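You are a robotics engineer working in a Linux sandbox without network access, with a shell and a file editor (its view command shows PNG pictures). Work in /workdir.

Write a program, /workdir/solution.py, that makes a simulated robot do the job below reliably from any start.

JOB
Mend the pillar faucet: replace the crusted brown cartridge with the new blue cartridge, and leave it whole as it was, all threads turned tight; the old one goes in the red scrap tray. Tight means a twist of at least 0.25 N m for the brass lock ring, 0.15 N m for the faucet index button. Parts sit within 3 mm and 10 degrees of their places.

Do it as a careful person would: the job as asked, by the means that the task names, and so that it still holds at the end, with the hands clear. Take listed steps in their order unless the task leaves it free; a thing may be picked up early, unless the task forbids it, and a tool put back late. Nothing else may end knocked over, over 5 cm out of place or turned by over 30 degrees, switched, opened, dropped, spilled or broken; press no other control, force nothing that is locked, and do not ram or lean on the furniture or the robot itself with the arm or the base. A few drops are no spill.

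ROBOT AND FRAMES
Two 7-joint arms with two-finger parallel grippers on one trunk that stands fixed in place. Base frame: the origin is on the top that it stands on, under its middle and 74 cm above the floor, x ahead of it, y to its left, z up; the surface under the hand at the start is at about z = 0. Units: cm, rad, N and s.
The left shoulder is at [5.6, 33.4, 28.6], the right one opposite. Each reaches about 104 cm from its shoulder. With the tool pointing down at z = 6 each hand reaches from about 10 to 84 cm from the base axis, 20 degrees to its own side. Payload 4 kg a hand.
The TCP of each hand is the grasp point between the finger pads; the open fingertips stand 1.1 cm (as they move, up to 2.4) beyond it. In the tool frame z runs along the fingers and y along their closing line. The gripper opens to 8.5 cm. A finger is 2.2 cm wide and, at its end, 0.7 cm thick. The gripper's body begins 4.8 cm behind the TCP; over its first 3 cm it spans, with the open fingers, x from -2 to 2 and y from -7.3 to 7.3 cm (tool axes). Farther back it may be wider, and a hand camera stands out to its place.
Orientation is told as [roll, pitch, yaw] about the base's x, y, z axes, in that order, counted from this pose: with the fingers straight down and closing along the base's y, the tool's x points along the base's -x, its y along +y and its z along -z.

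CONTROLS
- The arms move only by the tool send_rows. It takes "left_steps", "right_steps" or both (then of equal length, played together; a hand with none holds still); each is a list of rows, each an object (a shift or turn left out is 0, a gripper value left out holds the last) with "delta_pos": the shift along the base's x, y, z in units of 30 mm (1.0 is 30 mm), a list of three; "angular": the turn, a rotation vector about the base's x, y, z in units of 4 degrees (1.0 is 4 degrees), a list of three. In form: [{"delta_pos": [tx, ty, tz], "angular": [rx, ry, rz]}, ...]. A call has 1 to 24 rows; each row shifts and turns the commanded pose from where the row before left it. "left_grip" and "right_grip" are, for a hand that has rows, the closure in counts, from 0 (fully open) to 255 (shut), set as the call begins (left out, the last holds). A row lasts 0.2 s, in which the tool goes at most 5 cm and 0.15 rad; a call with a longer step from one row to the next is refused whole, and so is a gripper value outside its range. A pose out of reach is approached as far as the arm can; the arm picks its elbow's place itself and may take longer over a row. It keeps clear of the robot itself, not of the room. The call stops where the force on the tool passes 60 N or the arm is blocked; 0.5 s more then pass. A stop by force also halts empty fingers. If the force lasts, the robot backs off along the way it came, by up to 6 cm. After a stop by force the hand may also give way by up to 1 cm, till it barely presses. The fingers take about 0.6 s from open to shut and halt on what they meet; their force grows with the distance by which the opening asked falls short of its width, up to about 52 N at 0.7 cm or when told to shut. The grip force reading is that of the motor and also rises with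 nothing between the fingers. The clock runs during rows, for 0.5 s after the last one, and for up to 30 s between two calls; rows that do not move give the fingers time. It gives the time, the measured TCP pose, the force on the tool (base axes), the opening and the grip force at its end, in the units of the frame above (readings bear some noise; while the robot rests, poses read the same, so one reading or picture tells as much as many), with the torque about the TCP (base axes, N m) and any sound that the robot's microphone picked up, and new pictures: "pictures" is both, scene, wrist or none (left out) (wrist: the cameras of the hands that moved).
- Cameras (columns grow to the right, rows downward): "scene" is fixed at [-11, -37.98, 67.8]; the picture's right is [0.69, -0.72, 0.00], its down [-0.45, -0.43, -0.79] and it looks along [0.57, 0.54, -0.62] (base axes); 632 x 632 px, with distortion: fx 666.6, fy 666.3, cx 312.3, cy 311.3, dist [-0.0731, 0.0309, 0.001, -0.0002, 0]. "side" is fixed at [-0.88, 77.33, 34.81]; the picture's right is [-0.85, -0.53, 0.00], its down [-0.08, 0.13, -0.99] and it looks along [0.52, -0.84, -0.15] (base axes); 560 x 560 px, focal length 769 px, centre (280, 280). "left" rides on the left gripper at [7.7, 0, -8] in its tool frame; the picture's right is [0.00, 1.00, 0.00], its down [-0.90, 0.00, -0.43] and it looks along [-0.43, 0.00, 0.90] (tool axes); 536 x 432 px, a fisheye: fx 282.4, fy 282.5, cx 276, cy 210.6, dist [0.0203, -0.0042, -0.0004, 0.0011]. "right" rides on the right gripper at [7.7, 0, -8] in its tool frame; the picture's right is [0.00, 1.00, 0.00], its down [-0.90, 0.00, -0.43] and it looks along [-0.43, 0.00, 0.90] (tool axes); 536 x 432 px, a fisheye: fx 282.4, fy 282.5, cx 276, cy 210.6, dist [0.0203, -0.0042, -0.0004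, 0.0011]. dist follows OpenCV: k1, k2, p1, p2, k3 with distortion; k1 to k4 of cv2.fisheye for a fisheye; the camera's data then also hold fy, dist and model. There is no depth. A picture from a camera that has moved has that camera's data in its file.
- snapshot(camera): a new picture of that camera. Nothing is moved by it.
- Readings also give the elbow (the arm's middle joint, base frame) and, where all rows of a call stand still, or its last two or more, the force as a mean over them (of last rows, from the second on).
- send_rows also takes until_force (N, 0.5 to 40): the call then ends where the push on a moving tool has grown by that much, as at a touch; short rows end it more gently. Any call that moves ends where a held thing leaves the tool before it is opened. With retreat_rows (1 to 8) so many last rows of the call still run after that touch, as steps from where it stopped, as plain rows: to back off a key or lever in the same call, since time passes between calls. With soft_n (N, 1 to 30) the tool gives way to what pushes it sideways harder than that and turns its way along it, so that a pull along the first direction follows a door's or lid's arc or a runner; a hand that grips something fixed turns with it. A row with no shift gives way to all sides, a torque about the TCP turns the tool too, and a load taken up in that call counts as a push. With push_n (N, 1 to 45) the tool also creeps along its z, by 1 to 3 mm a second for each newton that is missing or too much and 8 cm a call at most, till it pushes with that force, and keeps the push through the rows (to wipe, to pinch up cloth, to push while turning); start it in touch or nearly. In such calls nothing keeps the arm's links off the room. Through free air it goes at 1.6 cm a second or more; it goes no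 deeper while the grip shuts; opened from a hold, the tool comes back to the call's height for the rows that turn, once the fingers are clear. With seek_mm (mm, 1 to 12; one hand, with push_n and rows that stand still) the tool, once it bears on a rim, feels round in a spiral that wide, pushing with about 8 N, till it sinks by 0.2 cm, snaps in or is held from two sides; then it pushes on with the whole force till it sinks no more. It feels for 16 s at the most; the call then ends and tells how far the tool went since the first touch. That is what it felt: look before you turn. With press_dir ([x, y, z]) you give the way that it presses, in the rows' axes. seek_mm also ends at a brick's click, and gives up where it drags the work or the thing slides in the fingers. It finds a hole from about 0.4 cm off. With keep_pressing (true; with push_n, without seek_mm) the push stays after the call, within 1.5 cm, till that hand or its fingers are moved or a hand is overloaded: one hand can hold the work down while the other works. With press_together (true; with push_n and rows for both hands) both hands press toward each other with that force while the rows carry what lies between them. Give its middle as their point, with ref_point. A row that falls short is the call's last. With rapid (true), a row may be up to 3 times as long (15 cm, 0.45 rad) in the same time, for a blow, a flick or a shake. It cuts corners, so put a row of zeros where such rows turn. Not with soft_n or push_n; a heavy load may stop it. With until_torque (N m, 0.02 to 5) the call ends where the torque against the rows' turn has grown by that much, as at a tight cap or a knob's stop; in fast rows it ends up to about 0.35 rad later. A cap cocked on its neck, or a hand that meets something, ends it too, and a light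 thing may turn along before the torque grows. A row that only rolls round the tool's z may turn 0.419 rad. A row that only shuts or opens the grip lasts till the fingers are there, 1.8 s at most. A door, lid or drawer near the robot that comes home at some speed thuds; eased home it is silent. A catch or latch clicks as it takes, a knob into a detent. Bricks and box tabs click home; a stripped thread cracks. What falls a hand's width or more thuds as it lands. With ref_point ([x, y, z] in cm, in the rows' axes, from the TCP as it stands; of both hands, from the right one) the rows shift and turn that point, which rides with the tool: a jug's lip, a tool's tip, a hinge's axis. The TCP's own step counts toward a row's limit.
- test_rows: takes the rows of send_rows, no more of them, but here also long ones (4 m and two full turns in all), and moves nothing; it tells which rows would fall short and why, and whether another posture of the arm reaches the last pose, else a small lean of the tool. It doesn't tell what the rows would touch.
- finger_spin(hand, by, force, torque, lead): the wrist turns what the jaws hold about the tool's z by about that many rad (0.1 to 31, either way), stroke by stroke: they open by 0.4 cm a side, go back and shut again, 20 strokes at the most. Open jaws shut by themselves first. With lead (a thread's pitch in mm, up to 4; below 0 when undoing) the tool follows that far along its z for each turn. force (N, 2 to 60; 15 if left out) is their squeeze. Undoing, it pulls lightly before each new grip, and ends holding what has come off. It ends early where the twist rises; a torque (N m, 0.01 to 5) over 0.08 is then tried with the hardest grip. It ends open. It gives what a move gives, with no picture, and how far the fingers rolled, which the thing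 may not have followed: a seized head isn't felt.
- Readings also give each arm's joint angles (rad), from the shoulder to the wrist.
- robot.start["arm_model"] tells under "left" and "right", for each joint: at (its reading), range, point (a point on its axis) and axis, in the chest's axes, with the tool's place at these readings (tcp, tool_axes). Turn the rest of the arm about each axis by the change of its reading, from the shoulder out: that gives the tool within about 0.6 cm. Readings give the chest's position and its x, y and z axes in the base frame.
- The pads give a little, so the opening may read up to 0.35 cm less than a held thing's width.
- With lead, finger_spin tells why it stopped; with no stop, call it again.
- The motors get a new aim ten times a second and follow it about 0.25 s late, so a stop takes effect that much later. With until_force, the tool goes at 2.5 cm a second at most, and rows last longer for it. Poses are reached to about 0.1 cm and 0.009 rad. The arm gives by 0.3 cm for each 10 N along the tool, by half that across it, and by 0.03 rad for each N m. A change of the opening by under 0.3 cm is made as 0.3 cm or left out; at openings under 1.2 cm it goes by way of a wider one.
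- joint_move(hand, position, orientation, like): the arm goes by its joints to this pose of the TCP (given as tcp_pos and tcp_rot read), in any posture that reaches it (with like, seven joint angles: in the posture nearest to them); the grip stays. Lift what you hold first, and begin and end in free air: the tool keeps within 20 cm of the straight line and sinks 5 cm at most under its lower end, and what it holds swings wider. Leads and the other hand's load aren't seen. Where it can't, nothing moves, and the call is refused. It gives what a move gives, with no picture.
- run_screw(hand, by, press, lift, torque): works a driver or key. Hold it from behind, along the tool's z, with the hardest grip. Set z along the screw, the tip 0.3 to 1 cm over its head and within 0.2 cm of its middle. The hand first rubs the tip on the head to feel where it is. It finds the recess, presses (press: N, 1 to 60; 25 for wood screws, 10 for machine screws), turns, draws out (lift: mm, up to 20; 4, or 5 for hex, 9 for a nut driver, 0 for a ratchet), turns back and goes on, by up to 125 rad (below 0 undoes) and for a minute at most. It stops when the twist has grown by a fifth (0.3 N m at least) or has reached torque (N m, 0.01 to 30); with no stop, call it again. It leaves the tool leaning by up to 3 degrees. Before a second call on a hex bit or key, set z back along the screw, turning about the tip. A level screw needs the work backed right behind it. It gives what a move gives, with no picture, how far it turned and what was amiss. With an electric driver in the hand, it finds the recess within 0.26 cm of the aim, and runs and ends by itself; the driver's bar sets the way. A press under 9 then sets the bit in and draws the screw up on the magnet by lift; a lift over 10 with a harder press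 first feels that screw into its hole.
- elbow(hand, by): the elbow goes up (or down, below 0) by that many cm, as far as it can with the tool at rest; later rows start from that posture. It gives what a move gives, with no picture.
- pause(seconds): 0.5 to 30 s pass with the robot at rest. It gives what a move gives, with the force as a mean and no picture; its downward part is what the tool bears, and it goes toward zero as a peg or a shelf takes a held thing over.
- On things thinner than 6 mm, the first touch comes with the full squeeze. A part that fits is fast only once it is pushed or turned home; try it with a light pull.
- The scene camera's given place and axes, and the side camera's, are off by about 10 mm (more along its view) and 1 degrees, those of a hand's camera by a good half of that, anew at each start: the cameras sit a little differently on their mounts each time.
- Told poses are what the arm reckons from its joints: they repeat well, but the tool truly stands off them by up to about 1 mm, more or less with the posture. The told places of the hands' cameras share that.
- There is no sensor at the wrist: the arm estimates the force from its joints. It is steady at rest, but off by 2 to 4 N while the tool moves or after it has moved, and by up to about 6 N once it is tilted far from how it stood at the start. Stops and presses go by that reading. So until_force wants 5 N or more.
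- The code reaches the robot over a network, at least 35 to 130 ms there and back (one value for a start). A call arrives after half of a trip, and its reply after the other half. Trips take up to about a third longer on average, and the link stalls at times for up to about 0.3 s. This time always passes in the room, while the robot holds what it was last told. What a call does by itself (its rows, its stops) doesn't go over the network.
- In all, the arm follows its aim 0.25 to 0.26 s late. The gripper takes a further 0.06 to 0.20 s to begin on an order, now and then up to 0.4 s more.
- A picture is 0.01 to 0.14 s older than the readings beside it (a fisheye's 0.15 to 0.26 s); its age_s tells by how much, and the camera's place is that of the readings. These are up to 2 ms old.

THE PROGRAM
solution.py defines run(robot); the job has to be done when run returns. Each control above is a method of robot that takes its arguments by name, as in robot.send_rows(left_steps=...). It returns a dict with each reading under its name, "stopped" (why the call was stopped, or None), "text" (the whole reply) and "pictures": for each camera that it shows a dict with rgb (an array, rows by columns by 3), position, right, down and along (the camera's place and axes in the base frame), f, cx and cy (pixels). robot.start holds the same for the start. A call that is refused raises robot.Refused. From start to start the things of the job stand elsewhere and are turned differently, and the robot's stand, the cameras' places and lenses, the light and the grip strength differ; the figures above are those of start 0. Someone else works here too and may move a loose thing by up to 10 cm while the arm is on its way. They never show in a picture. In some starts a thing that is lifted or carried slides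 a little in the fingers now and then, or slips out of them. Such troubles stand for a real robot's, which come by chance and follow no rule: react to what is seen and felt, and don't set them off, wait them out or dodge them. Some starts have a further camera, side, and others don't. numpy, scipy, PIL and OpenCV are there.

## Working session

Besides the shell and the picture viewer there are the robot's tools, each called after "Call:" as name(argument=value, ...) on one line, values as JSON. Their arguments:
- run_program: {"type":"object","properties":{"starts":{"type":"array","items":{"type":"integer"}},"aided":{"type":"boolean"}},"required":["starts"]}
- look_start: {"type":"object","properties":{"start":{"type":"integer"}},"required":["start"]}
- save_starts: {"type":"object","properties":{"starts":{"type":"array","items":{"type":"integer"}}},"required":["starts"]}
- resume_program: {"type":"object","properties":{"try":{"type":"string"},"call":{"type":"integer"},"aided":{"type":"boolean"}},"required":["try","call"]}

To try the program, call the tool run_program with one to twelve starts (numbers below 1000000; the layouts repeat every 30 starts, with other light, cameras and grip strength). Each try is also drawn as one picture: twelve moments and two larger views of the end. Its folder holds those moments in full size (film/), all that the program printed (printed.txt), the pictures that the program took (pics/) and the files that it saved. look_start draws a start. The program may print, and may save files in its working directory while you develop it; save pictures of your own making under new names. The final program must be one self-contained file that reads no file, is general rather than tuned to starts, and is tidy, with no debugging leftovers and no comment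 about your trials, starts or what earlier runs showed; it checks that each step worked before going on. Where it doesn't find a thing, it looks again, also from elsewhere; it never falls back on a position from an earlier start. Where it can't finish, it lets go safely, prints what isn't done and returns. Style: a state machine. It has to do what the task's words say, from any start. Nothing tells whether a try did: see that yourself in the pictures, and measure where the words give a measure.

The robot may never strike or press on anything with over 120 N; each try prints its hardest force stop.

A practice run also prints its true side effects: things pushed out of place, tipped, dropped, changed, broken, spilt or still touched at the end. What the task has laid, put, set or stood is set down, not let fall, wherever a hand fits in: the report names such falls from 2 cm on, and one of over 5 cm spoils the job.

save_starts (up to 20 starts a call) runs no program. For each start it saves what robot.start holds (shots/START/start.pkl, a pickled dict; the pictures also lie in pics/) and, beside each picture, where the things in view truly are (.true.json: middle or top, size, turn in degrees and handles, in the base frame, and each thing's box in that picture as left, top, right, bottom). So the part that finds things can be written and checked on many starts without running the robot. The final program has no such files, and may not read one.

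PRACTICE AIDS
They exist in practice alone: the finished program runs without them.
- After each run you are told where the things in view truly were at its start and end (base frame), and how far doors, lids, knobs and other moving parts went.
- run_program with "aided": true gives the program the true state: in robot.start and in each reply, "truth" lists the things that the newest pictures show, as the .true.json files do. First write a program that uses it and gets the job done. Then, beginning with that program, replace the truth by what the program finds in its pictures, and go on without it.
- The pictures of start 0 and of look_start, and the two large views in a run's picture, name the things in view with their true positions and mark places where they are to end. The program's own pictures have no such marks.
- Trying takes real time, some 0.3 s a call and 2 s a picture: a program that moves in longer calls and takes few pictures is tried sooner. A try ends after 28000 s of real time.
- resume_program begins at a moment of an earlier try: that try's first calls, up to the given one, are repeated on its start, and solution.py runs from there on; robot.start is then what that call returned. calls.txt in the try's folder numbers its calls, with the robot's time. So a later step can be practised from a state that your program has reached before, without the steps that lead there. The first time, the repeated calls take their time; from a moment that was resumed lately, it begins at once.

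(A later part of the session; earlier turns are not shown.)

```bash
cd /workdir && ls && ls src dev && wc -l src/* && cat src/a_head.py src/b_arm.py
```

```text
dev
pics
runs
shots
solution.py
src
start0
tabl.py
v
dev:
arm.py
e1.py
kin.py
lib.py
mont.py
parktest.py
post.py
vs.py

src:
a_head.py
b_arm.py
c_eye_truth.py
d_room.py
e_job_truth.py
   76 src/a_head.py
  175 src/b_arm.py
   37 src/c_eye_truth.py
   81 src/d_room.py
  273 src/e_job_truth.py
  642 total
"""Replaces the cartridge of a pillar faucet with the right arm and its hand camera.

Units are cm, rad, N and N m in the base frame. The hand works with its fingers down;
"yaw" is its turn about the vertical, at which the camera sits on the side yaw + pi.
"""
import math
from dataclasses import dataclass

import cv2
import numpy as np
from scipy.optimize import least_squares
from scipy.spatial.transform import Rotation
import pickle  # DEV


def LOG(*a):  # DEV
    with open('my_log.txt', 'a') as f: print(*a, file=f)  # DEV


@dataclass(frozen=True)
class Part:
    radius: float       # of its outline
    height: float
    seat: float         # height of its foot in the whole faucet
    hold: float         # TCP over its foot while it is held
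    width: float        # between the fingers while it is held
    opening: float      # of the fingers on their way to it
    pitch: float = 0.0  # of its thread
    twist: float = 0.0  # to which it is tightened


PARTS = {
    'button': Part(1.3, 1.4, 13.7, 2.7, 2.55, 4.4, pitch=0.15, twist=0.27),
    'handle': Part(2.9, 1.8, 11.9, 2.55, 3.81, 6.5),
    'shroud': Part(2.55, 3.0, 8.8, 2.35, 5.05, 6.8),
    'ring': Part(2.25, 1.8, 9.0, 2.45, 4.37, 6.0, pitch=0.2, twist=0.5),
    'old': Part(1.65, 7.9, 6.8, 6.1, 2.1, 4.0),
    'new': Part(1.65, 7.9, 6.8, 7.5, 0.88, 3.0),
}
THREAD_TURNS = 4
STUD_TOP = 14.7
NECK_TOP = 10.0
BOARD_TOP, BOARD_HALF = 0.8, (26.5, 13.5)
BLOCK_TOP, BLOCK_HALF, BLOCK_SHIFT = 2.8, (8.5, 6.2), 2.0
TRAY_FLOOR, TRAY_RIM, TRAY_HALF = 1.2, 3.2, (5.0, 6.5)
TRAVEL_HEIGHT = 19.5


class Trouble(Exception):
    """A step did not go as it should."""


class Dropped(Trouble):
    """The held part has left the fingers."""


def wrap(angle, period=2 * math.pi):
    return (angle + period / 2) % period - period / 2


def heading(angle):
    return np.array([math.cos(angle), math.sin(angle)])


def bearing(vector):
    return math.atan2(vector[1], vector[0])


def turned(points, angle):
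    """Points (x, y) turned about the origin."""
    return np.asarray(points) @ np.array([heading(angle), heading(angle + math.pi / 2)])


def at(xy, z):
    return np.array([xy[0], xy[1], z], float)


# ---------------------------------------------------------------------------- arm

TOOL_DOWN = np.diag([-1.0, 1.0, -1.0])
UP = np.array([0.0, 0.0, 1.0])
STILL = (np.zeros(3), np.zeros(3))
UPRIGHT = np.zeros(3)
SHOULDERS = {'right': np.array([6.0, -33.0, 28.6]), 'left': np.array([6.0, 33.0, 28.6])}
WRIST_TO_TCP = 31.0


def tool_axes(yaw, lean=UPRIGHT):
    """Axes of a tool that is turned by yaw and then tipped by the rotation vector lean."""
    return (Rotation.from_rotvec(lean) * Rotation.from_euler('z', yaw)).as_matrix() @ TOOL_DOWN


def turn_between(axes_from, axes_to):
    return Rotation.from_matrix(axes_to @ axes_from.T).as_rotvec()


class Arm:
    """One arm. It keeps track of the commanded pose (aim), from which rows are counted."""

    def __init__(self, robot, hand):
        self.robot, self.hand, self.reply = robot, hand, robot.start
        self.shoulder = SHOULDERS[hand]
        self.sounds = ''
        self.yaw = 0.0
        self.aim_at_measured()

    def read(self, name):
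        return np.array(self.reply[f'{self.hand}_{name}'], float)

    @property
    def pos(self):
        return self.read('tcp_pos')

    @property
    def axes(self):
        return Rotation.from_euler('xyz', self.read('tcp_rot')).as_matrix() @ TOOL_DOWN

    @property
    def width(self):
        return float(self.read('gripper_width'))

    @property
    def push(self):
        """Force with which the tool presses down."""
        return self.read('contact_force')[2]

    @property
    def twist(self):
        """Torque with which the tool turns clockwise, seen from above."""
        return self.read('ft_torque')[2]

    def aim_at_measured(self):
        self.aim, self.aim_axes = self.pos, self.axes
        axis = np.cross(UP, -self.aim_axes[:, 2])
        sine = np.linalg.norm(axis)
        self.lean = axis * (math.asin(min(sine, 1.0)) / sine if sine > 1e-9 else 1.0)
        level = Rotation.from_rotvec(-self.lean).as_matrix() @ self.aim_axes
        self.yaw += wrap(bearing(-level[:2, 0]) - self.yaw)

    def take(self, reply):
        self.reply = reply
        self.sounds += ' '.join(line for line in reply['text'].split('\n') if line.startswith('heard'))
        self.log()  # DEV
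        if 'left the tool' in (reply['stopped'] or ''):
            self.aim_at_measured()
            raise Dropped('the part slipped out of the fingers')

    def log(self):  # DEV
        r = self.reply; h = self.hand  # DEV
        LOG(f"[{r['time']:.1f}] {h[0]} {getattr(self, 'note', '')}: p={r[h+'_tcp_pos']} rot={r[h+'_tcp_rot']} F={r[h+'_contact_force']} Tz={r[h+'_ft_torque'][2]} w={r[h+'_gripper_width']} gf={r[h+'_grip_force']} j7={r[h+'_joint angles'][6]} e={np.round(r[h+'_elbow']).astype(int).tolist()}".replace(', ', ' '))  # DEV
        self.note = ''  # DEV
        for l in r['text'].split('\n'):  # DEV
            if not l.startswith(('left_', 'right_', 'time', 'chest')) and 'joints allow' not in l: LOG('     |', l[:150])  # DEV

    def steps(self, rows):
        return {f'{self.hand}_steps': [{'delta_pos': (shift / 3).tolist(), 'angular': (turn / math.radians(4)).tolist()}
                                       for shift, turn in rows]}

    def play(self, rows, opening=None, **options):
        """Plays rows of (shift, turn); true if all of them ran to their end."""
        if opening is not None:
            options[f'{self.hand}_grip'] = int(round(np.clip(255 - opening / 8.5 * 252, 0, 255)))
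        for first in range(0, len(rows), 24):
            some = rows[first:first + 24]
            self.note = f"n={len(some)} d={np.round(sum(p[0] for p in some), 2).tolist()} w={sum(p[1] for p in some)[2]:.2f} o={opening}"  # DEV
            self.take(self.robot.send_rows(**self.steps(some), **options))
            stopped = self.reply['stopped'] or ''
            if "on the row's line" in stopped and np.linalg.norm(some[0][0]) > 1e-6:
                along = some[0][0] / np.linalg.norm(some[0][0])
                self.aim = self.aim + along * np.dot(self.pos - self.aim, along)
                return False
            if stopped or 'out of reach' in self.reply['text']:
                self.aim_at_measured()
                return False
            for shift, turn in some:
                self.aim = self.aim + shift
                self.aim_axes = Rotation.from_rotvec(turn).as_matrix() @ self.aim_axes
        return True

    def move(self, target=None, yaw=None, lean=None, step=4.0, rest=0, **options):
        """Goes in a straight line; what is left out stays as it is commanded."""
        shift = np.zeros(3) if target is None else np.asarray(target, float) - self.aim
        yaw = self.yaw if yaw is None else yaw
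        lean = self.lean if lean is None else lean
        tip = np.linalg.norm(lean - self.lean)
        only_roll = np.linalg.norm(shift[:2]) + tip + np.linalg.norm(lean) < 1e-6 and abs(shift[2]) < 0.3
        swing = (abs(yaw - self.yaw) + tip) / (0.41 if only_roll else 0.145)
        count = max(1, math.ceil(np.linalg.norm(shift) / step - 1e-6), math.ceil(swing))
        poses = [self.aim_axes] + [tool_axes(self.yaw + (yaw - self.yaw) * k / count, self.lean + (lean - self.lean) * k / count)
                                   for k in range(1, count + 1)]
        rows = [(shift / count, turn_between(a, b)) for a, b in zip(poses, poses[1:])]
        start_yaw, start_joint = self.yaw, self.read('joint angles')[6]
        if self.play(rows + [STILL] * rest, **options):
            self.yaw, self.lean = yaw, lean
            return True
        guess = start_yaw + 1.2 * (self.read('joint angles')[6] - start_joint)
        self.yaw = guess + wrap(self.yaw - guess)
        return False

    def rise(self, by, **options):
        return self.move(self.aim + by * UP, **options)

    def grip(self, opening):
        self.play([STILL], opening)
        return self.width

    def rest(self):
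        self.play([STILL] * 3)

    def touch_down(self, lowest, force=6.0, step=0.15):
        """Goes down until it touches; false if nothing was met above the height lowest."""
        return not self.move(at(self.aim, lowest), step=step, until_force=force)

    def settle(self, target):
        """Takes out what is left between the measured place and the target."""
        for _ in range(3):
            miss = np.asarray(target) - self.pos
            if np.linalg.norm(miss[:2]) < 0.05 and abs(miss[2]) < 0.12:
                return
            self.move(self.aim + miss * (0.7 if np.linalg.norm(miss) < 0.25 else 1.0), rest=1)
        if np.linalg.norm(np.asarray(target) - self.pos) > 0.3:
            raise Trouble('the hand does not get to its place')

    def free_yaw(self, xy):
        """The yaw at which the last joint is in the middle of its range."""
        return bearing(np.asarray(xy)[:2] - self.shoulder[:2]) - math.pi

    def raise_elbow(self):
        side = heading(self.free_yaw(self.pos) + math.pi / 2)
        if abs(np.dot(self.read('elbow')[:2] - self.shoulder[:2], side)) > 6.0:
            self.note = 'elbow'  # DEV
            self.take(self.robot.elbow(hand=self.hand, by=40))

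    def reach(self, target, yaw=None, lean=UPRIGHT, opening=None):
        """Goes to a pose through free air and ends with the elbow up."""
        yaw = self.yaw if yaw is None else yaw
        for _ in range(4):
            arrived = self.move(target, yaw, lean, opening=opening)
            if self.reply['stopped']:
                raise Trouble(self.reply['stopped'])
            self.raise_elbow()
            if arrived:
                return
        raise Trouble('a place is out of reach')

    def take_posture(self, target, yaw, joints):
        self.note = 'joint_move'  # DEV
        self.take(self.robot.joint_move(hand=self.hand, position=list(target), orientation=[0.0, 0.0, yaw], like=list(joints)))
        self.yaw = yaw
        self.aim_at_measured()
```

```bash
cd /workdir && cat src/d_room.py src/c_eye_truth.py src/e_job_truth.py
```

```text
# ---------------------------------------------------------------------------- room to work

@dataclass
class Pose:
    xy: np.ndarray
    yaw: float = 0.0

    def place(self, points):
        return self.xy + turned(points, self.yaw)

    def local(self, points):
        return turned(np.asarray(points) - self.xy, -self.yaw)


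def box_distance(points, half):
    """Signed distance of points from a rectangle round the origin."""
    over = np.abs(points) - half
    return np.linalg.norm(np.maximum(over, 0), axis=-1) + np.minimum(over.max(axis=-1), 0)


def hand_shape(opening):
    """The hand as upright cylinders: (toward the camera, sideways, radius, lower end over the TCP)."""
    shape = [(7.7, 0.0, 2.8, 5.5), (0.0, 0.0, 4.5, 7.5), (4.5, 0.0, 2.5, 8.0)]
    for side in (-1, 1):
        shape += [(0.0, side * (opening / 2 + 0.4), 1.2, -2.4), (0.0, side * (opening / 2 + 1.4), 1.5, 1.2),
                  (0.0, side * (opening / 4 + 3.3), 2.0, 4.0), (0.0, side * 2.0, 2.0, 4.5)]
    return np.array(shape)


class Bench:
    """Where things were last seen. The faucet's yaw is that of its spout, the board's that of its length."""

    def __init__(self):
        self.board = self.faucet = self.tray = None
        self.loose = {}

    def gaps(self, points, without=None):
        """For each obstacle, its top and the distance of the points from it."""
        at_faucet = self.faucet.local(points)
        found = [(15.2, np.linalg.norm(at_faucet, axis=-1) - 3.0),
                 (7.5, box_distance(at_faucet - (5.0, 0.0), (5.0, 1.2))),
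                 (BLOCK_TOP, box_distance(at_faucet - (BLOCK_SHIFT, 0.0), BLOCK_HALF)),
                 (30.0, self.board.local(points)[..., 1] + BOARD_HALF[1] + 1.5),
                 (60.0, np.linalg.norm(points, axis=-1) - 7.0)]
        found += [(60.0, np.linalg.norm(points - shoulder[:2], axis=-1) - 7.0) for shoulder in SHOULDERS.values()]
        if without != 'old':
            found.append((TRAY_RIM, box_distance(self.tray.local(points), TRAY_HALF)))
            found.append((TRAY_FLOOR + PARTS['old'].height, np.linalg.norm(points - self.tray.xy, axis=-1) - PARTS['old'].radius))
        return found + [(TRAY_FLOOR + PARTS[name].height, np.linalg.norm(points - pose.xy, axis=-1) - PARTS[name].radius)
                        for name, pose in self.loose.items() if name != without]

    def clearance(self, xy, height, yaw, opening, without=None):
        """Least gap between the hand and the things while it comes down to this height."""
        shape = hand_shape(opening)
        points = np.asarray(xy)[..., None, :] + turned(shape[:, :2], yaw + math.pi)
        return np.min([np.where(height + shape[:, 3] < top + 0.3, gap - shape[:, 2], np.inf).min(axis=-1)
                       for top, gap in self.gaps(points, without)], axis=0)

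    def best_yaw(self, xy, height, options, opening, without=None):
        """Of the options, the yaw with enough room that leaves the camera nearest to the robot's right."""
        middle = bearing(xy - SHOULDERS['right'][:2]) - math.pi
        options = [yaw for yaw in (middle + wrap(option - middle) for option in options) if abs(yaw - middle) < 2.8]
        return max(options, key=lambda yaw: min(self.clearance(xy, height, yaw, opening, without), 2.0) - 0.2 * abs(yaw + 0.5))

    def free_spot(self, name, yaws):
        """A place on the board where the part can stand and be taken again."""
        part = PARTS[name]
        grid = np.stack(np.meshgrid(np.arange(-22.5, 23), np.arange(-9.5, 10)), axis=-1).reshape(-1, 2)
        spots = self.board.place(grid)
        room = np.min([gap for _, gap in self.gaps(spots, name)], axis=0) - part.radius
        hand = np.max([self.clearance(spots, BOARD_TOP + part.hold, yaw, part.opening, name) for yaw in yaws], axis=0)
        stretch = np.linalg.norm(spots - SHOULDERS['right'][:2], axis=1)
        beside_new = np.linalg.norm(spots - self.loose['new'].xy, axis=1) if name != 'new' and 'new' in self.loose else np.inf
        score = (np.minimum(room, 3.2) + np.minimum(hand, 1.5) + 0.5 * np.minimum(beside_new, 10.0)
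                 - 2.0 * np.maximum(stretch - 66.0, 0) - 0.02 * np.linalg.norm(spots - self.faucet.xy, axis=1))
        best = int(np.argmax(np.where((room > 0.7) & (hand > 0.3), score, -np.inf)))
        if room[best] <= 0.7 or hand[best] <= 0.3:
            raise Trouble('no free place on the board')
        return spots[best]


NAMES = {'button': 'faucet index button', 'handle': 'cross handle', 'shroud': 'faucet bell shroud', 'ring': 'brass lock ring',
         'old': 'crusted brown cartridge', 'new': 'new blue cartridge', 'tray': 'red scrap tray', 'board': 'grey work board',
         'faucet': 'pillar faucet on its stone block'}


class Eye:
    def __init__(self, robot, arm):
        self.robot, self.arm, self.count = robot, arm, 0
        self.known = {}
        self.note(robot.start['truth'])

    def note(self, truth):
        for t in truth:
            if 'centre' in t and 'yaw' in t:
                old = self.known.get(t['name'])
                if old is None or np.abs(np.array(old['centre']) - t['centre']).max() > 0.15 or abs(old['yaw'] - t['yaw']) > 1.5 or abs(old['tilt'] - t['tilt']) > 0.5:
                    LOG('     T', t['name'], t['centre'], t['yaw'], 'tilt', t['tilt'])
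                self.known[t['name']] = t

    def look(self, tag):
        r = self.robot.snapshot(camera='right')
        d = dict(r['pictures']['right']); d['tcp'] = self.arm.pos; d['R'] = self.arm.axes; d['truth'] = r.get('truth'); d['w'] = self.arm.width
        pickle.dump(d, open(f'my_{self.count:03d}_{tag}.pkl', 'wb'))
        LOG('   look', self.count, tag)
        self.count += 1
        self.note(r['truth'])

    def pose(self, name):
        t = self.known[NAMES[name]]
        yaw = wrap(math.radians(t['yaw']) + (0 if name == 'tray' else math.pi))
        xy = np.array(t['centre'][:2], float)
        return Pose(xy - BLOCK_SHIFT * heading(yaw) if name == 'faucet' else xy, yaw)

    def foot(self, name):
        return self.known[NAMES[name]]['foot_top_z'][0]


# ---------------------------------------------------------------------------- job

STROKE = 2.0
OFF_ORDER = ['button', 'handle', 'shroud', 'ring', 'old']
ON_ORDER = ['new', 'ring', 'shroud', 'handle', 'button']
GRIP_ANGLE = {'handle': math.pi / 4}


class Job:
    def __init__(self, robot):
        self.arm, self.helper = Arm(robot, 'right'), Arm(robot, 'left')
        self.eye, self.bench = Eye(robot, self.arm), Bench()
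        self.held_yaw = 0.0

    def yaw_options(self, name, part_yaw):
        if name in ('handle', 'new'):
            return part_yaw + GRIP_ANGLE.get(name, 0.0) + np.arange(4) * math.pi / 2
        return np.arange(12) * math.pi / 6

    def travel(self, xy, height, yaw, opening=None, lean=UPRIGHT):
        arm = self.arm
        level = max(TRAVEL_HEIGHT, height)
        if np.linalg.norm(arm.aim[:2] - xy) > 2.0 or abs(yaw - arm.yaw) > 0.2:
            arm.reach(at(arm.aim, max(level, arm.aim[2])), lean=arm.lean)
            arm.reach(at(xy, level), yaw, lean, opening)
        arm.reach(at(xy, height), yaw, lean, opening)

    def over_faucet(self, turn, tag, opening=None):
        """turn: of the hand against the spout; None for the middle of the wrist's range."""
        for _ in range(4):
            faucet = self.bench.faucet
            middle = self.arm.free_yaw(faucet.xy)
            yaw = middle if turn is None else middle + wrap(faucet.yaw + turn - middle)
            self.travel(faucet.xy, TRAVEL_HEIGHT, yaw, opening)
            self.eye.look(tag)
            self.bench.faucet = self.eye.pose('faucet'); self.bench.tray = self.eye.pose('tray')
            if np.linalg.norm(self.bench.faucet.xy - faucet.xy) < 1.0:
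                if turn is not None:
                    self.arm.move(yaw=yaw + wrap(self.bench.faucet.yaw - faucet.yaw))
                return self.bench.faucet
        raise Trouble('faucet')

    def lower_to(self, xy, height, above=1.0):
        arm = self.arm
        if not arm.move(at(xy, height + above), step=2.0):
            raise Trouble('the way down is blocked')
        arm.settle(at(xy, height + above))

    def close_on(self, name):
        if abs(self.arm.grip(0.0) - PARTS[name].width) > 0.3:
            raise Trouble(f'the fingers did not close on the {name}')

    def survey(self, _):
        self.helper.move((36, 60, 36))
        self.arm.take_posture((29, 8, 32), 0.0, (0.91, 0.4, -0.22, 1.32, 0.09, 1.43, 2.01))
        self.eye.look('overview')
        b = self.bench
        b.board, b.faucet, b.tray, b.loose['new'] = (self.eye.pose(n) for n in ('board', 'faucet', 'tray', 'new'))
        middle = self.arm.free_yaw(b.faucet.xy)
        for turn in (2.2, 0.75, -0.75, -2.2):
            self.arm.move(at(b.faucet.xy, 20.5), middle + turn)
            self.eye.look('calib')
            if turn == 0.75: self.arm.raise_elbow()
        return 'take_off', 'button'

    def take_off(self, name):
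        arm, part = self.arm, PARTS[name]
        turn = None
        if name != 'button' and name != 'ring':
            f = self.bench.faucet
            options = f.yaw + GRIP_ANGLE.get(name, 0.0) + np.arange(4) * math.pi / 2
            turn = min(options, key=lambda y: abs(wrap(y + 0.6))) - f.yaw
        faucet = self.over_faucet(turn, 'off_' + name, part.opening)
        self.lower_to(faucet.xy, part.seat + part.hold)
        if arm.touch_down(part.seat + part.hold, force=10, step=0.5) and arm.pos[2] > part.seat + part.hold + 0.3:
            raise Trouble('blocked on the way to the grip')
        self.eye.look('at_' + name)
        if part.pitch:
            self.unscrew(name)
        else:
            self.close_on(name)
            arm.sounds = ''
            for i in range({'handle': 1, 'shroud': 8, 'old': 9}[name]):
                arm.rise(0.2 if name == 'shroud' else 0.35, step=0.1, rest=2)
                if 'pop' in arm.sounds and name == 'shroud': break
            self.eye.look('pulled_' + name)
            if self.eye.foot('faucet') > 0.95 or arm.push < -8:
                arm.move(at(arm.aim, part.seat + part.hold), step=0.15)
                raise Trouble('faucet lifts')
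        self.held_yaw = arm.yaw - faucet.yaw
        arm.move(at(arm.aim, TRAVEL_HEIGHT), step=1.5)
        self.eye.look('up_' + name)
        return ('scrap' if name == 'old' else 'park'), name

    def unscrew(self, name):
        arm, part = self.arm, PARTS[name]
        middle, done = arm.yaw, 0.0
        free_height = part.seat + part.hold + THREAD_TURNS * part.pitch + 0.05
        while done < 2 * math.pi * (THREAD_TURNS + 2.5):
            self.close_on(name)
            start = arm.yaw
            if done == 0:
                arm.rest()
                for _ in range(4):
                    arm.move(yaw=arm.yaw + 0.06, rest=2)
            climb = min(part.pitch * (middle + STROKE - start) / (2 * math.pi), free_height - arm.aim[2])
            arm.move(arm.aim + climb * UP, middle + STROKE)
            done += arm.yaw - start
            if done > 2 * math.pi * THREAD_TURNS + 0.5:
                before = arm.push
                arm.rise(0.4, step=0.2, rest=2)
                if before - arm.push < 6:
                    return
                arm.rise(-0.4)
            arm.grip(part.width + 1.1)
            arm.move(yaw=middle - STROKE)
        raise Trouble(f'the {name} does not come off')

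    def set_down(self, name, xy, floor, yaw):
        arm, part = self.arm, PARTS[name]
        self.travel(xy, floor + part.hold + 1.0, yaw, lean=arm.lean)
        self.eye.look('low_' + name)
        if not arm.touch_down(floor + part.hold - 0.8):
            raise Trouble('nothing under the part')
        arm.grip(part.opening)
        self.bench.loose[name] = Pose(arm.pos[:2], arm.yaw - self.held_yaw)
        arm.move(at(arm.aim, floor + part.height + 4.0), step=2.0)
        self.eye.look('set_' + name)

    def park(self, name):
        part = PARTS[name]
        self.bench.loose['new'] = self.eye.pose('new')
        yaws = np.arange(12) * math.pi / 6
        xy = self.bench.free_spot(name, yaws)
        self.set_down(name, xy, BOARD_TOP, self.bench.best_yaw(xy, BOARD_TOP + part.hold, yaws, part.opening, name))
        return 'take_off', OFF_ORDER[OFF_ORDER.index(name) + 1]

    def scrap(self, name):
        part = PARTS[name]
        for _ in range(4):
            tray = self.bench.tray
            yaw = self.bench.best_yaw(tray.xy, TRAY_FLOOR + part.hold, np.arange(12) * math.pi / 6, part.opening, name)
            self.travel(tray.xy, 12.0, yaw)
            self.eye.look('tray')
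            self.bench.tray = self.eye.pose('tray')
            if np.linalg.norm(self.bench.tray.xy - tray.xy) < 1: break
        self.set_down(name, self.bench.tray.xy, TRAY_FLOOR, yaw)
        return 'pick', 'new'

    def pick(self, name):
        arm, part = self.arm, PARTS[name]
        height = BOARD_TOP + part.hold
        for _ in range(4):
            pose = self.bench.loose[name]
            options = self.yaw_options(name, pose.yaw)
            if name in ('new', 'handle', 'shroud'):
                middle = arm.free_yaw(self.bench.faucet.xy)
                options = [y for y in options if abs(wrap(self.bench.faucet.yaw + y - pose.yaw - middle)) < 2.4]
            yaw = self.bench.best_yaw(pose.xy, height, options, part.opening, name)
            if name == 'new':
                for extra in (-2.1, -1.05):
                    self.travel(pose.xy, 13.0, arm.free_yaw(pose.xy) + 1.05 + extra * 2 + 2.1, part.opening)
                    self.eye.look('round_new')
            self.travel(pose.xy, BOARD_TOP + part.height + 4.0, yaw, part.opening)
            self.eye.look('pick_' + name)
            seen = self.bench.loose[name] = self.eye.pose(name)
            if np.linalg.norm(seen.xy - pose.xy) < 1.0 and (name not in ('new', 'handle') or abs(wrap(seen.yaw - pose.yaw)) < 0.1):
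                break
        self.lower_to(seen.xy, height, above=0.7)
        arm.move(at(arm.aim, height))
        self.close_on(name)
        self.held_yaw = arm.yaw - seen.yaw
        del self.bench.loose[name]
        arm.rise(2.0, step=1.0)
        self.eye.look('held_' + name)
        return 'fit', name

    def fit(self, name):
        arm, part = self.arm, PARTS[name]
        faucet = self.over_faucet(None if part.pitch else self.held_yaw, 'on_' + name)
        home = part.seat + part.hold
        self.lower_to(faucet.xy, (NECK_TOP if name == 'new' else STUD_TOP) + part.hold, above=0.4)
        self.eye.look('above_' + name)
        rests = home + {'new': 2.3, 'shroud': 0.15}.get(name, THREAD_TURNS * part.pitch)
        arm.touch_down(rests - 0.6, force=7 if name != 'shroud' else 10, step=0.2)
        LOG('   rests', name, round(arm.pos[2] - rests, 2))
        self.eye.look('rest_' + name)
        if arm.pos[2] > rests + 0.3:
            arm.play([STILL] * 3, push_n=12, seek_mm=5)
            arm.aim_at_measured()
            self.eye.look('seek_' + name)
            if arm.pos[2] > rests + 0.3:
                raise Trouble(f'the {name} does not go on')
        if name == 'new':
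            for _ in range(4):
                arm.touch_down(arm.aim[2] - 3.0, force=38 - max(arm.push, 0), step=0.2)
                if arm.pos[2] < home + 0.1: break
            self.eye.look('home_new')
            arm.move(at(arm.aim, arm.pos[2]))
        if part.pitch:
            self.screw_on(name)
        arm.grip(part.opening)
        if name == 'shroud':
            arm.move(at(arm.aim, 15.3), step=2.0)
            arm.grip(2.4)
            arm.sounds = ''
            arm.touch_down(13.6, step=0.2)
            for _ in range(9):
                arm.rise(-0.3, rest=2)
                if 'snap' in arm.sounds or arm.push > 48: break
            arm.move(at(arm.aim, 15.3))
            arm.touch_down(13.6, step=0.1)
            arm.move(at(arm.aim, 15.3))
            arm.grip(part.opening)
        arm.move(at(arm.aim, TRAVEL_HEIGHT), step=2.0)
        self.eye.look('fitted_' + name)
        return ('finish', None) if name == 'button' else ('pick', ON_ORDER[ON_ORDER.index(name) + 1])

    def screw_on(self, name):
        arm, part = self.arm, PARTS[name]
        middle, left = arm.yaw, 2 * math.pi * THREAD_TURNS - 0.9
        while left > 0.1:
            arm.grip(part.width - 0.35)
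            start = arm.yaw
            by = min(left, start - (middle - STROKE))
            arm.move(arm.aim - part.pitch * by / (2 * math.pi) * UP, start - by)
            left -= start - arm.yaw
            arm.grip(part.width + 1.1)
            arm.move(yaw=middle + (STROKE if left > 0.1 else 1.0))
        self.eye.look('screwed_' + name)
        for _ in range(8):
            self.close_on(name)
            arm.rest()
            zero = arm.twist
            by = arm.yaw - (middle - 1.0)
            rows = [(np.array([0, 0, -part.pitch * 0.07 / (2 * math.pi)]), np.array([0, 0, -0.07]))] * int(by / 0.07)
            arm.play(rows, until_torque=0.22)
            arm.aim_at_measured(); arm.move(lean=UPRIGHT, rest=2)
            for _ in range(8):
                if arm.twist - zero > part.twist + 0.04: break
                arm.move(yaw=arm.yaw - 0.04, rest=2)
            loaded = arm.twist
            arm.grip(part.width + 1.1)
            arm.rest()
            LOG('   twist', name, round(loaded - arm.twist, 2))
            self.eye.look('tight_' + name)
            if loaded - arm.twist > 0.8 * part.twist:
                return
            arm.move(yaw=middle + 1.0)
        raise Trouble('not tight')

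    def finish(self, _):
        self.arm.reach(at(self.arm.aim, 30), yaw=-0.3)
        self.eye.look('end')
        return None, None


def run(robot):
    job = Job(robot)
    state, name = 'survey', None
    try:
        while state:
            LOG('==', state, name)
            state, name = getattr(job, state)(name)
    except Exception as e:
        import traceback
        LOG(traceback.format_exc())
        print('FAILED', state, name, repr(e))
        job.arm.rest(); job.arm.rest(); job.eye.look('failed')
        try:
            job.arm.move(at(job.arm.aim, 26)); job.eye.look('failed')
        except Exception: pass
```

```bash
cd /workdir && cat dev/mont.py dev/vs.py dev/lib.py | head -120; ls runs; ls runs/020_start2 | head -120; cat shots/0/pics/*right.true.json | head -80
```

```text
import sys,cv2,numpy as np
# usage: mont.py out cols scale [crop=x0,y0,x1,y1] [rot] files...
out,cols,sc=sys.argv[1],int(sys.argv[2]),float(sys.argv[3]); fs=sys.argv[4:]
crop=None;rot=False
while fs[0].startswith('crop=') or fs[0]=='rot':
    if fs[0]=='rot': rot=True
    else: crop=list(map(int,fs[0][5:].split(',')))
    fs=fs[1:]
ims=[]
for f in fs:
    im=cv2.imread(f)
    if crop: im=im[crop[1]:crop[3],crop[0]:crop[2]]
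    if rot: im=im[::-1,::-1]
    im=cv2.resize(im,None,fx=sc,fy=sc,interpolation=cv2.INTER_CUBIC if sc>1 else cv2.INTER_AREA)
    cv2.putText(im,'/'.join(f.split('/')[-2:])[-30:-4],(3,14),0,0.45,(0,255,255),1)
    ims.append(im)
h=max(i.shape[0] for i in ims);w=max(i.shape[1] for i in ims)
W=np.zeros((h*((len(ims)+cols-1)//cols),w*cols,3),np.uint8)
for k,i in enumerate(ims): W[h*(k//cols):h*(k//cols)+i.shape[0],w*(k%cols):w*(k%cols)+i.shape[1]]=i
cv2.imwrite(out,W)
import cv2,numpy as np,sys
ims=[cv2.imread(f) for f in sys.argv[2:]];w=max(a.shape[1] for a in ims)
cv2.imwrite(sys.argv[1],np.vstack([np.pad(x,((0,0),(0,w-x.shape[1]),(0,0))) for x in ims]))
import math, pickle
import numpy as np, cv2
from scipy.spatial.transform import Rotation as Rot
R0 = np.diag([-1.0, 1.0, -1.0])
Z3 = np.zeros(3)
def rotm(rpy): return Rot.from_euler('xyz', rpy).as_matrix() @ R0
def RZ(a): return Rot.from_euler('z', a).as_matrix()
def RY(a): return Rot.from_euler('y', a).as_matrix()
def RX(a): return Rot.from_euler('x', a).as_matrix()
def YAW(d): return RZ(math.radians(d)) @ R0
class Arm:
    def __init__(s, robot, hand):
        s.robot, s.hand = robot, hand
        s.r = robot.start
    def g(s, k): return np.array(s.r[s.hand + '_' + k], float)
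    @property
    def p(s): return s.g('tcp_pos')
    @property
    def R(s): return rotm(s.g('tcp_rot'))
    def log(s, tag):
        r = s.r; h = s.hand
        print(f"[{r['time']:.1f}] {tag}: p={r[h+'_tcp_pos']} rot={r[h+'_tcp_rot']} F={r[h+'_contact_force']} T={r[h+'_ft_torque']} w={r[h+'_gripper_width']} gf={r[h+'_grip_force']} j7={r[h+'_joint angles'][6]} stop={r['stopped']}".replace(', ',' '))
    def extra(s):
        for l in s.r['text'].split('\n'):
            if not l.startswith(('left_', 'right_', 'time', 'chest')) and 'joints allow' not in l: print('     |', l)
    def rows(s, rows, grip=None, tag='rows', quiet=False, **kw):
        a = {s.hand + '_steps': [{'delta_pos': [float(x) / 3 for x in d], 'angular': [float(x) / math.radians(4) for x in w]} for d, w in rows]}
        if grip is not None: a[s.hand + '_grip'] = int(grip)
        s.r = s.robot.send_rows(**a, **kw)
        if not quiet: s.log(tag)
        s.extra()
        return s.r
    def move(s, p=None, R=None, step=3.0, turn=0.14, grip=None, tag='move', rest=3, **kw):
        d = np.zeros(3) if p is None else np.array(p, float) - s.p
        w = np.zeros(3) if R is None else Rot.from_matrix(R @ s.R.T).as_rotvec()
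        n = max(1, math.ceil(np.linalg.norm(d) / step), math.ceil(np.linalg.norm(w) / turn))
        rows = [(d / n, w / n)] * n + [(Z3, Z3)] * rest
        while rows:
            s.rows(rows[:24], grip, tag, **kw); rows = rows[24:]
            if s.r['stopped']: break
        return s.r
    def fine(s, p, R, **kw):
        s.move(p, R, quiet=True, **kw); s.move(p, R, tag='fine')
    def by(s, d, **kw): return s.move(s.p + np.array(d, float), **kw)
    def grip(s, c, n=5): return s.rows([(np.zeros(3), np.zeros(3))] * n, c, 'grip %d' % c)
    def snap(s, name, cam=None):
        r = s.robot.snapshot(camera=cam or s.hand)
        pic = r['pictures'][cam or s.hand]
        d = dict(pic); d['tcp'] = s.p; d['R'] = s.R; d['truth'] = r.get('truth')
        pickle.dump(d, open(f'my_{name}.pkl', 'wb'))
        cv2.imwrite(f'my_{name}.png', pic['rgb'][:, :, ::-1])
        s.truth = r.get('truth')
        return pic
    def tr(s, *keys):
        for t in s.truth or []:
            if any(k in t['name'] for k in keys) and 'centre' in t: print('     T', t['name'], t['centre'], t['size'], t['yaw'], t['tilt'], t['foot_top_z'], {k:v for k,v in t.items() if k not in ('name','centre','size','yaw','tilt','foot_top_z')} or '')
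    def call(s, name, **kw):
        s.r = getattr(s.robot, name)(**kw)
        s.log(name + str(list(kw.values()))); s.extra()
        return s.r
def cnt(w): return int(round(np.clip(255 - w / 8.5 * 252, 0, 255)))
def truth(robot, name):
    for t in robot.start['truth']:
        if name in t['name'] and 'centre' in t: return t
def tilted(az, tilt, side=1):
    az, tilt = math.radians(az), math.radians(tilt)
    z = -np.array([math.sin(tilt) * math.cos(az), math.sin(tilt) * math.sin(az), math.cos(tilt)])
    x = side * np.array([-math.sin(az), math.cos(az), 0])
    return np.column_stack([x, np.cross(z, x), z])
def test(a, p, R):
    d = np.array(p) - a.p; w = Rot.from_matrix(R @ a.R.T).as_rotvec()
    r = a.robot.test_rows(**{a.hand + '_steps': [{'delta_pos': list(d / 3), 'angular': list(w / math.radians(4))}]})
    return r
def down(a, z, R, xy):
    a.move([xy[0], xy[1], z + 0.6], R)
    assert np.linalg.norm(a.p - [xy[0], xy[1], z + 0.6]) < 0.5
    a.by([0,0,-1.2], step=0.08, until_force=5, rest=0)
def roll(a, ang, dz=0.0, rate=0.41, rest=0, **kw):
    n = max(1, math.ceil(abs(ang) / rate))
    return a.rows([(np.array([0, 0, dz / n]), np.array([0, 0, ang / n]))] * n + [(Z3, Z3)] * rest, tag='roll %.2f' % ang, **kw)
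def shut(a, c): return a.rows([(Z3, Z3)], c, 'shut %d' % c)
003_start0
004_start0
005_start0
006_start0
007_start0
008_start0
009_start0
010_start0
011_start0
012_start0
013_start0
014_start0
015_start0
016_start0
017_start0
018_start1
018_start11
018_start13
018_start14
018_start15
018_start19
018_start20
018_start21
018_start3
018_start4
018_start7
018_start8
019_start1
019_start11
019_start13
019_start14
019_start19
019_start20
019_start21
019_start3
019_start7
019_start8
020_start1
020_start13
020_start14
020_start2
020_start20
020_start3
020_start7
020_start8
calls.txt
film
film.png
my_000_overview.pkl
my_001_calib.pkl
my_002_calib.pkl
my_003_calib.pkl
my_004_calib.pkl
my_005_off_button.pkl
my_006_at_button.pkl
my_007_up_button.pkl
my_008_low_button.pkl
my_009_set_button.pkl
my_010_off_handle.pkl
my_011_at_handle.pkl
my_012_pulled_handle.pkl
my_013_up_handle.pkl
my_014_low_handle.pkl
my_015_set_handle.pkl
my_016_off_shroud.pkl
my_017_at_shroud.pkl
my_018_pulled_shroud.pkl
my_019_up_shroud.pkl
my_020_low_shroud.pkl
my_021_set_shroud.pkl
my_022_off_ring.pkl
my_023_at_ring.pkl
my_024_up_ring.pkl
my_025_low_ring.pkl
my_026_set_ring.pkl
my_027_off_old.pkl
my_028_at_old.pkl
my_029_pulled_old.pkl
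my_030_up_old.pkl
my_031_tray.pkl
my_032_low_old.pkl
my_033_set_old.pkl
my_034_round_new.pkl
my_035_round_new.pkl
my_036_pick_new.pkl
my_037_held_new.pkl
my_038_on_new.pkl
my_039_above_new.pkl
my_040_rest_new.pkl
my_041_home_new.pkl
my_042_fitted_new.pkl
my_043_pick_ring.pkl
my_044_held_ring.pkl
my_045_on_ring.pkl
my_046_above_ring.pkl
my_047_rest_ring.pkl
my_048_screwed_ring.pkl
my_049_tight_ring.pkl
my_050_fitted_ring.pkl
my_051_pick_shroud.pkl
my_052_held_shroud.pkl
my_053_on_shroud.pkl
my_054_above_shroud.pkl
my_055_rest_shroud.pkl
my_056_fitted_shroud.pkl
my_057_pick_handle.pkl
my_058_held_handle.pkl
my_059_on_handle.pkl
my_060_above_handle.pkl
my_061_rest_handle.pkl
my_062_fitted_handle.pkl
my_063_pick_button.pkl
my_064_held_button.pkl
my_065_on_button.pkl
my_066_above_button.pkl
my_067_rest_button.pkl
my_068_screwed_button.pkl
my_069_tight_button.pkl
my_070_fitted_button.pkl
my_071_end.pkl
my_log.txt
pics
printed.txt
solution.py
{"time_s": 0.0, "things": [{"name": "pillar faucet on its stone block", "centre": [38.1, 8.5, 5.4], "size": [17.0, 12.4, 9.2], "yaw": -96.0, "tilt": 0, "foot_top_z": [0.8, 10.0], "box": [358, 40, 500, 160]}, {"name": "new blue cartridge", "centre": [26.8, 4.0, 4.8], "size": [3.3, 3.0, 7.9], "yaw": -163.0, "tilt": 0, "foot_top_z": [0.8, 8.7], "box": [387, -7, 442, 36]}, {"name": "cross handle", "centre": [37.9, 6.5, 12.8], "size": [5.8, 5.8, 1.8], "yaw": -96.0, "tilt": 0, "foot_top_z": [11.9, 13.7], "box": [439, 75, 493, 142]}, {"name": "faucet bell shroud", "centre": [37.9, 6.5, 10.3], "size": [5.1, 5.1, 3.0], "yaw": -96.0, "tilt": 0, "foot_top_z": [8.8, 11.8], "box": [424, 77, 472, 133]}, {"name": "faucet index button", "centre": [37.9, 6.5, 14.4], "size": [2.6, 2.6, 1.4], "yaw": -96.0, "tilt": 0, "foot_top_z": [13.7, 15.1], "box": [460,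 95, 492, 128]}, {"name": "red scrap tray", "top": [30.7, -9.4, 1.2], "size": [9.0, 12.0], "yaw": -90.0}, {"name": "faucet leaflet", "centre": [61.1, 4.5, 13.3], "size": [42.0, 19.3, 26.5], "yaw": -92.0, "tilt": 0, "foot_top_z": [0.0, 26.5], "box": [227, 184, 566, 428]}, {"name": "red scrap tray", "centre": [30.7, -9.4, 2.0], "size": [10.0, 13.0, 2.4], "yaw": -90.0, "tilt": 0, "foot_top_z": [0.8, 3.2], "box": [258, -19, 357, 88]}, {"name": "grey work board", "centre": [34.2, 7.6, 0.4], "size": [53.0, 27.0, 0.8], "yaw": -90.0, "tilt": 0, "foot_top_z": [0.0, 0.8], "box": [212, -35, 578, 182]}, {"name": "left sliding door", "centre": [80.0, 7.0, 29.5], "handles": [[83.5, -21.2, 24.0], [76.5, -21.2, 24.0]], "moves": "slides", "axis": [0.0, 1.0, 0.0], "now": 51.9, "shut_open": [0.0, 51.9], "box": [179, 297, 248, 437]}]}
```

```bash
cd /workdir && cat > dev/pm.py <<'E'
import sys,cv2,numpy as np,pickle
# usage: pm.py out cols scale [crop=x0,y0,x1,y1] files(pkl)...
out,cols,sc=sys.argv[1],int(sys.argv[2]),float(sys.argv[3]); fs=sys.argv[4:]
crop=None
if fs[0].startswith('crop='): crop=list(map(int,fs[0][5:].split(','))); fs=fs[1:]
ims=[]
for f in fs:
    im=np.ascontiguousarray(pickle.load(open(f,'rb'))['rgb'][:,:,::-1])
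    if crop: im=im[crop[1]:crop[3],crop[0]:crop[2]]
    im=cv2.resize(im,None,fx=sc,fy=sc,interpolation=cv2.INTER_CUBIC if sc>1 else cv2.INTER_AREA)
    cv2.putText(im,f.split('start')[-1].replace('my_','')[-30:-4],(3,14),0,0.45,(0,255,255),1)
    ims.append(im)
h=max(i.shape[0] for i in ims);w=max(i.shape[1] for i in ims)
W=np.zeros((h*((len(ims)+cols-1)//cols),w*cols,3),np.uint8)
for k,i in enumerate(ims): W[h*(k//cols):h*(k//cols)+i.shape[0],w*(k%cols):w*(k%cols)+i.shape[1]]=i
cv2.imwrite(out,W)
E
python dev/pm.py v/a.png 3 1 runs/020_start2/my_00[0-8]*.pkl
```

```text
(no output)
```

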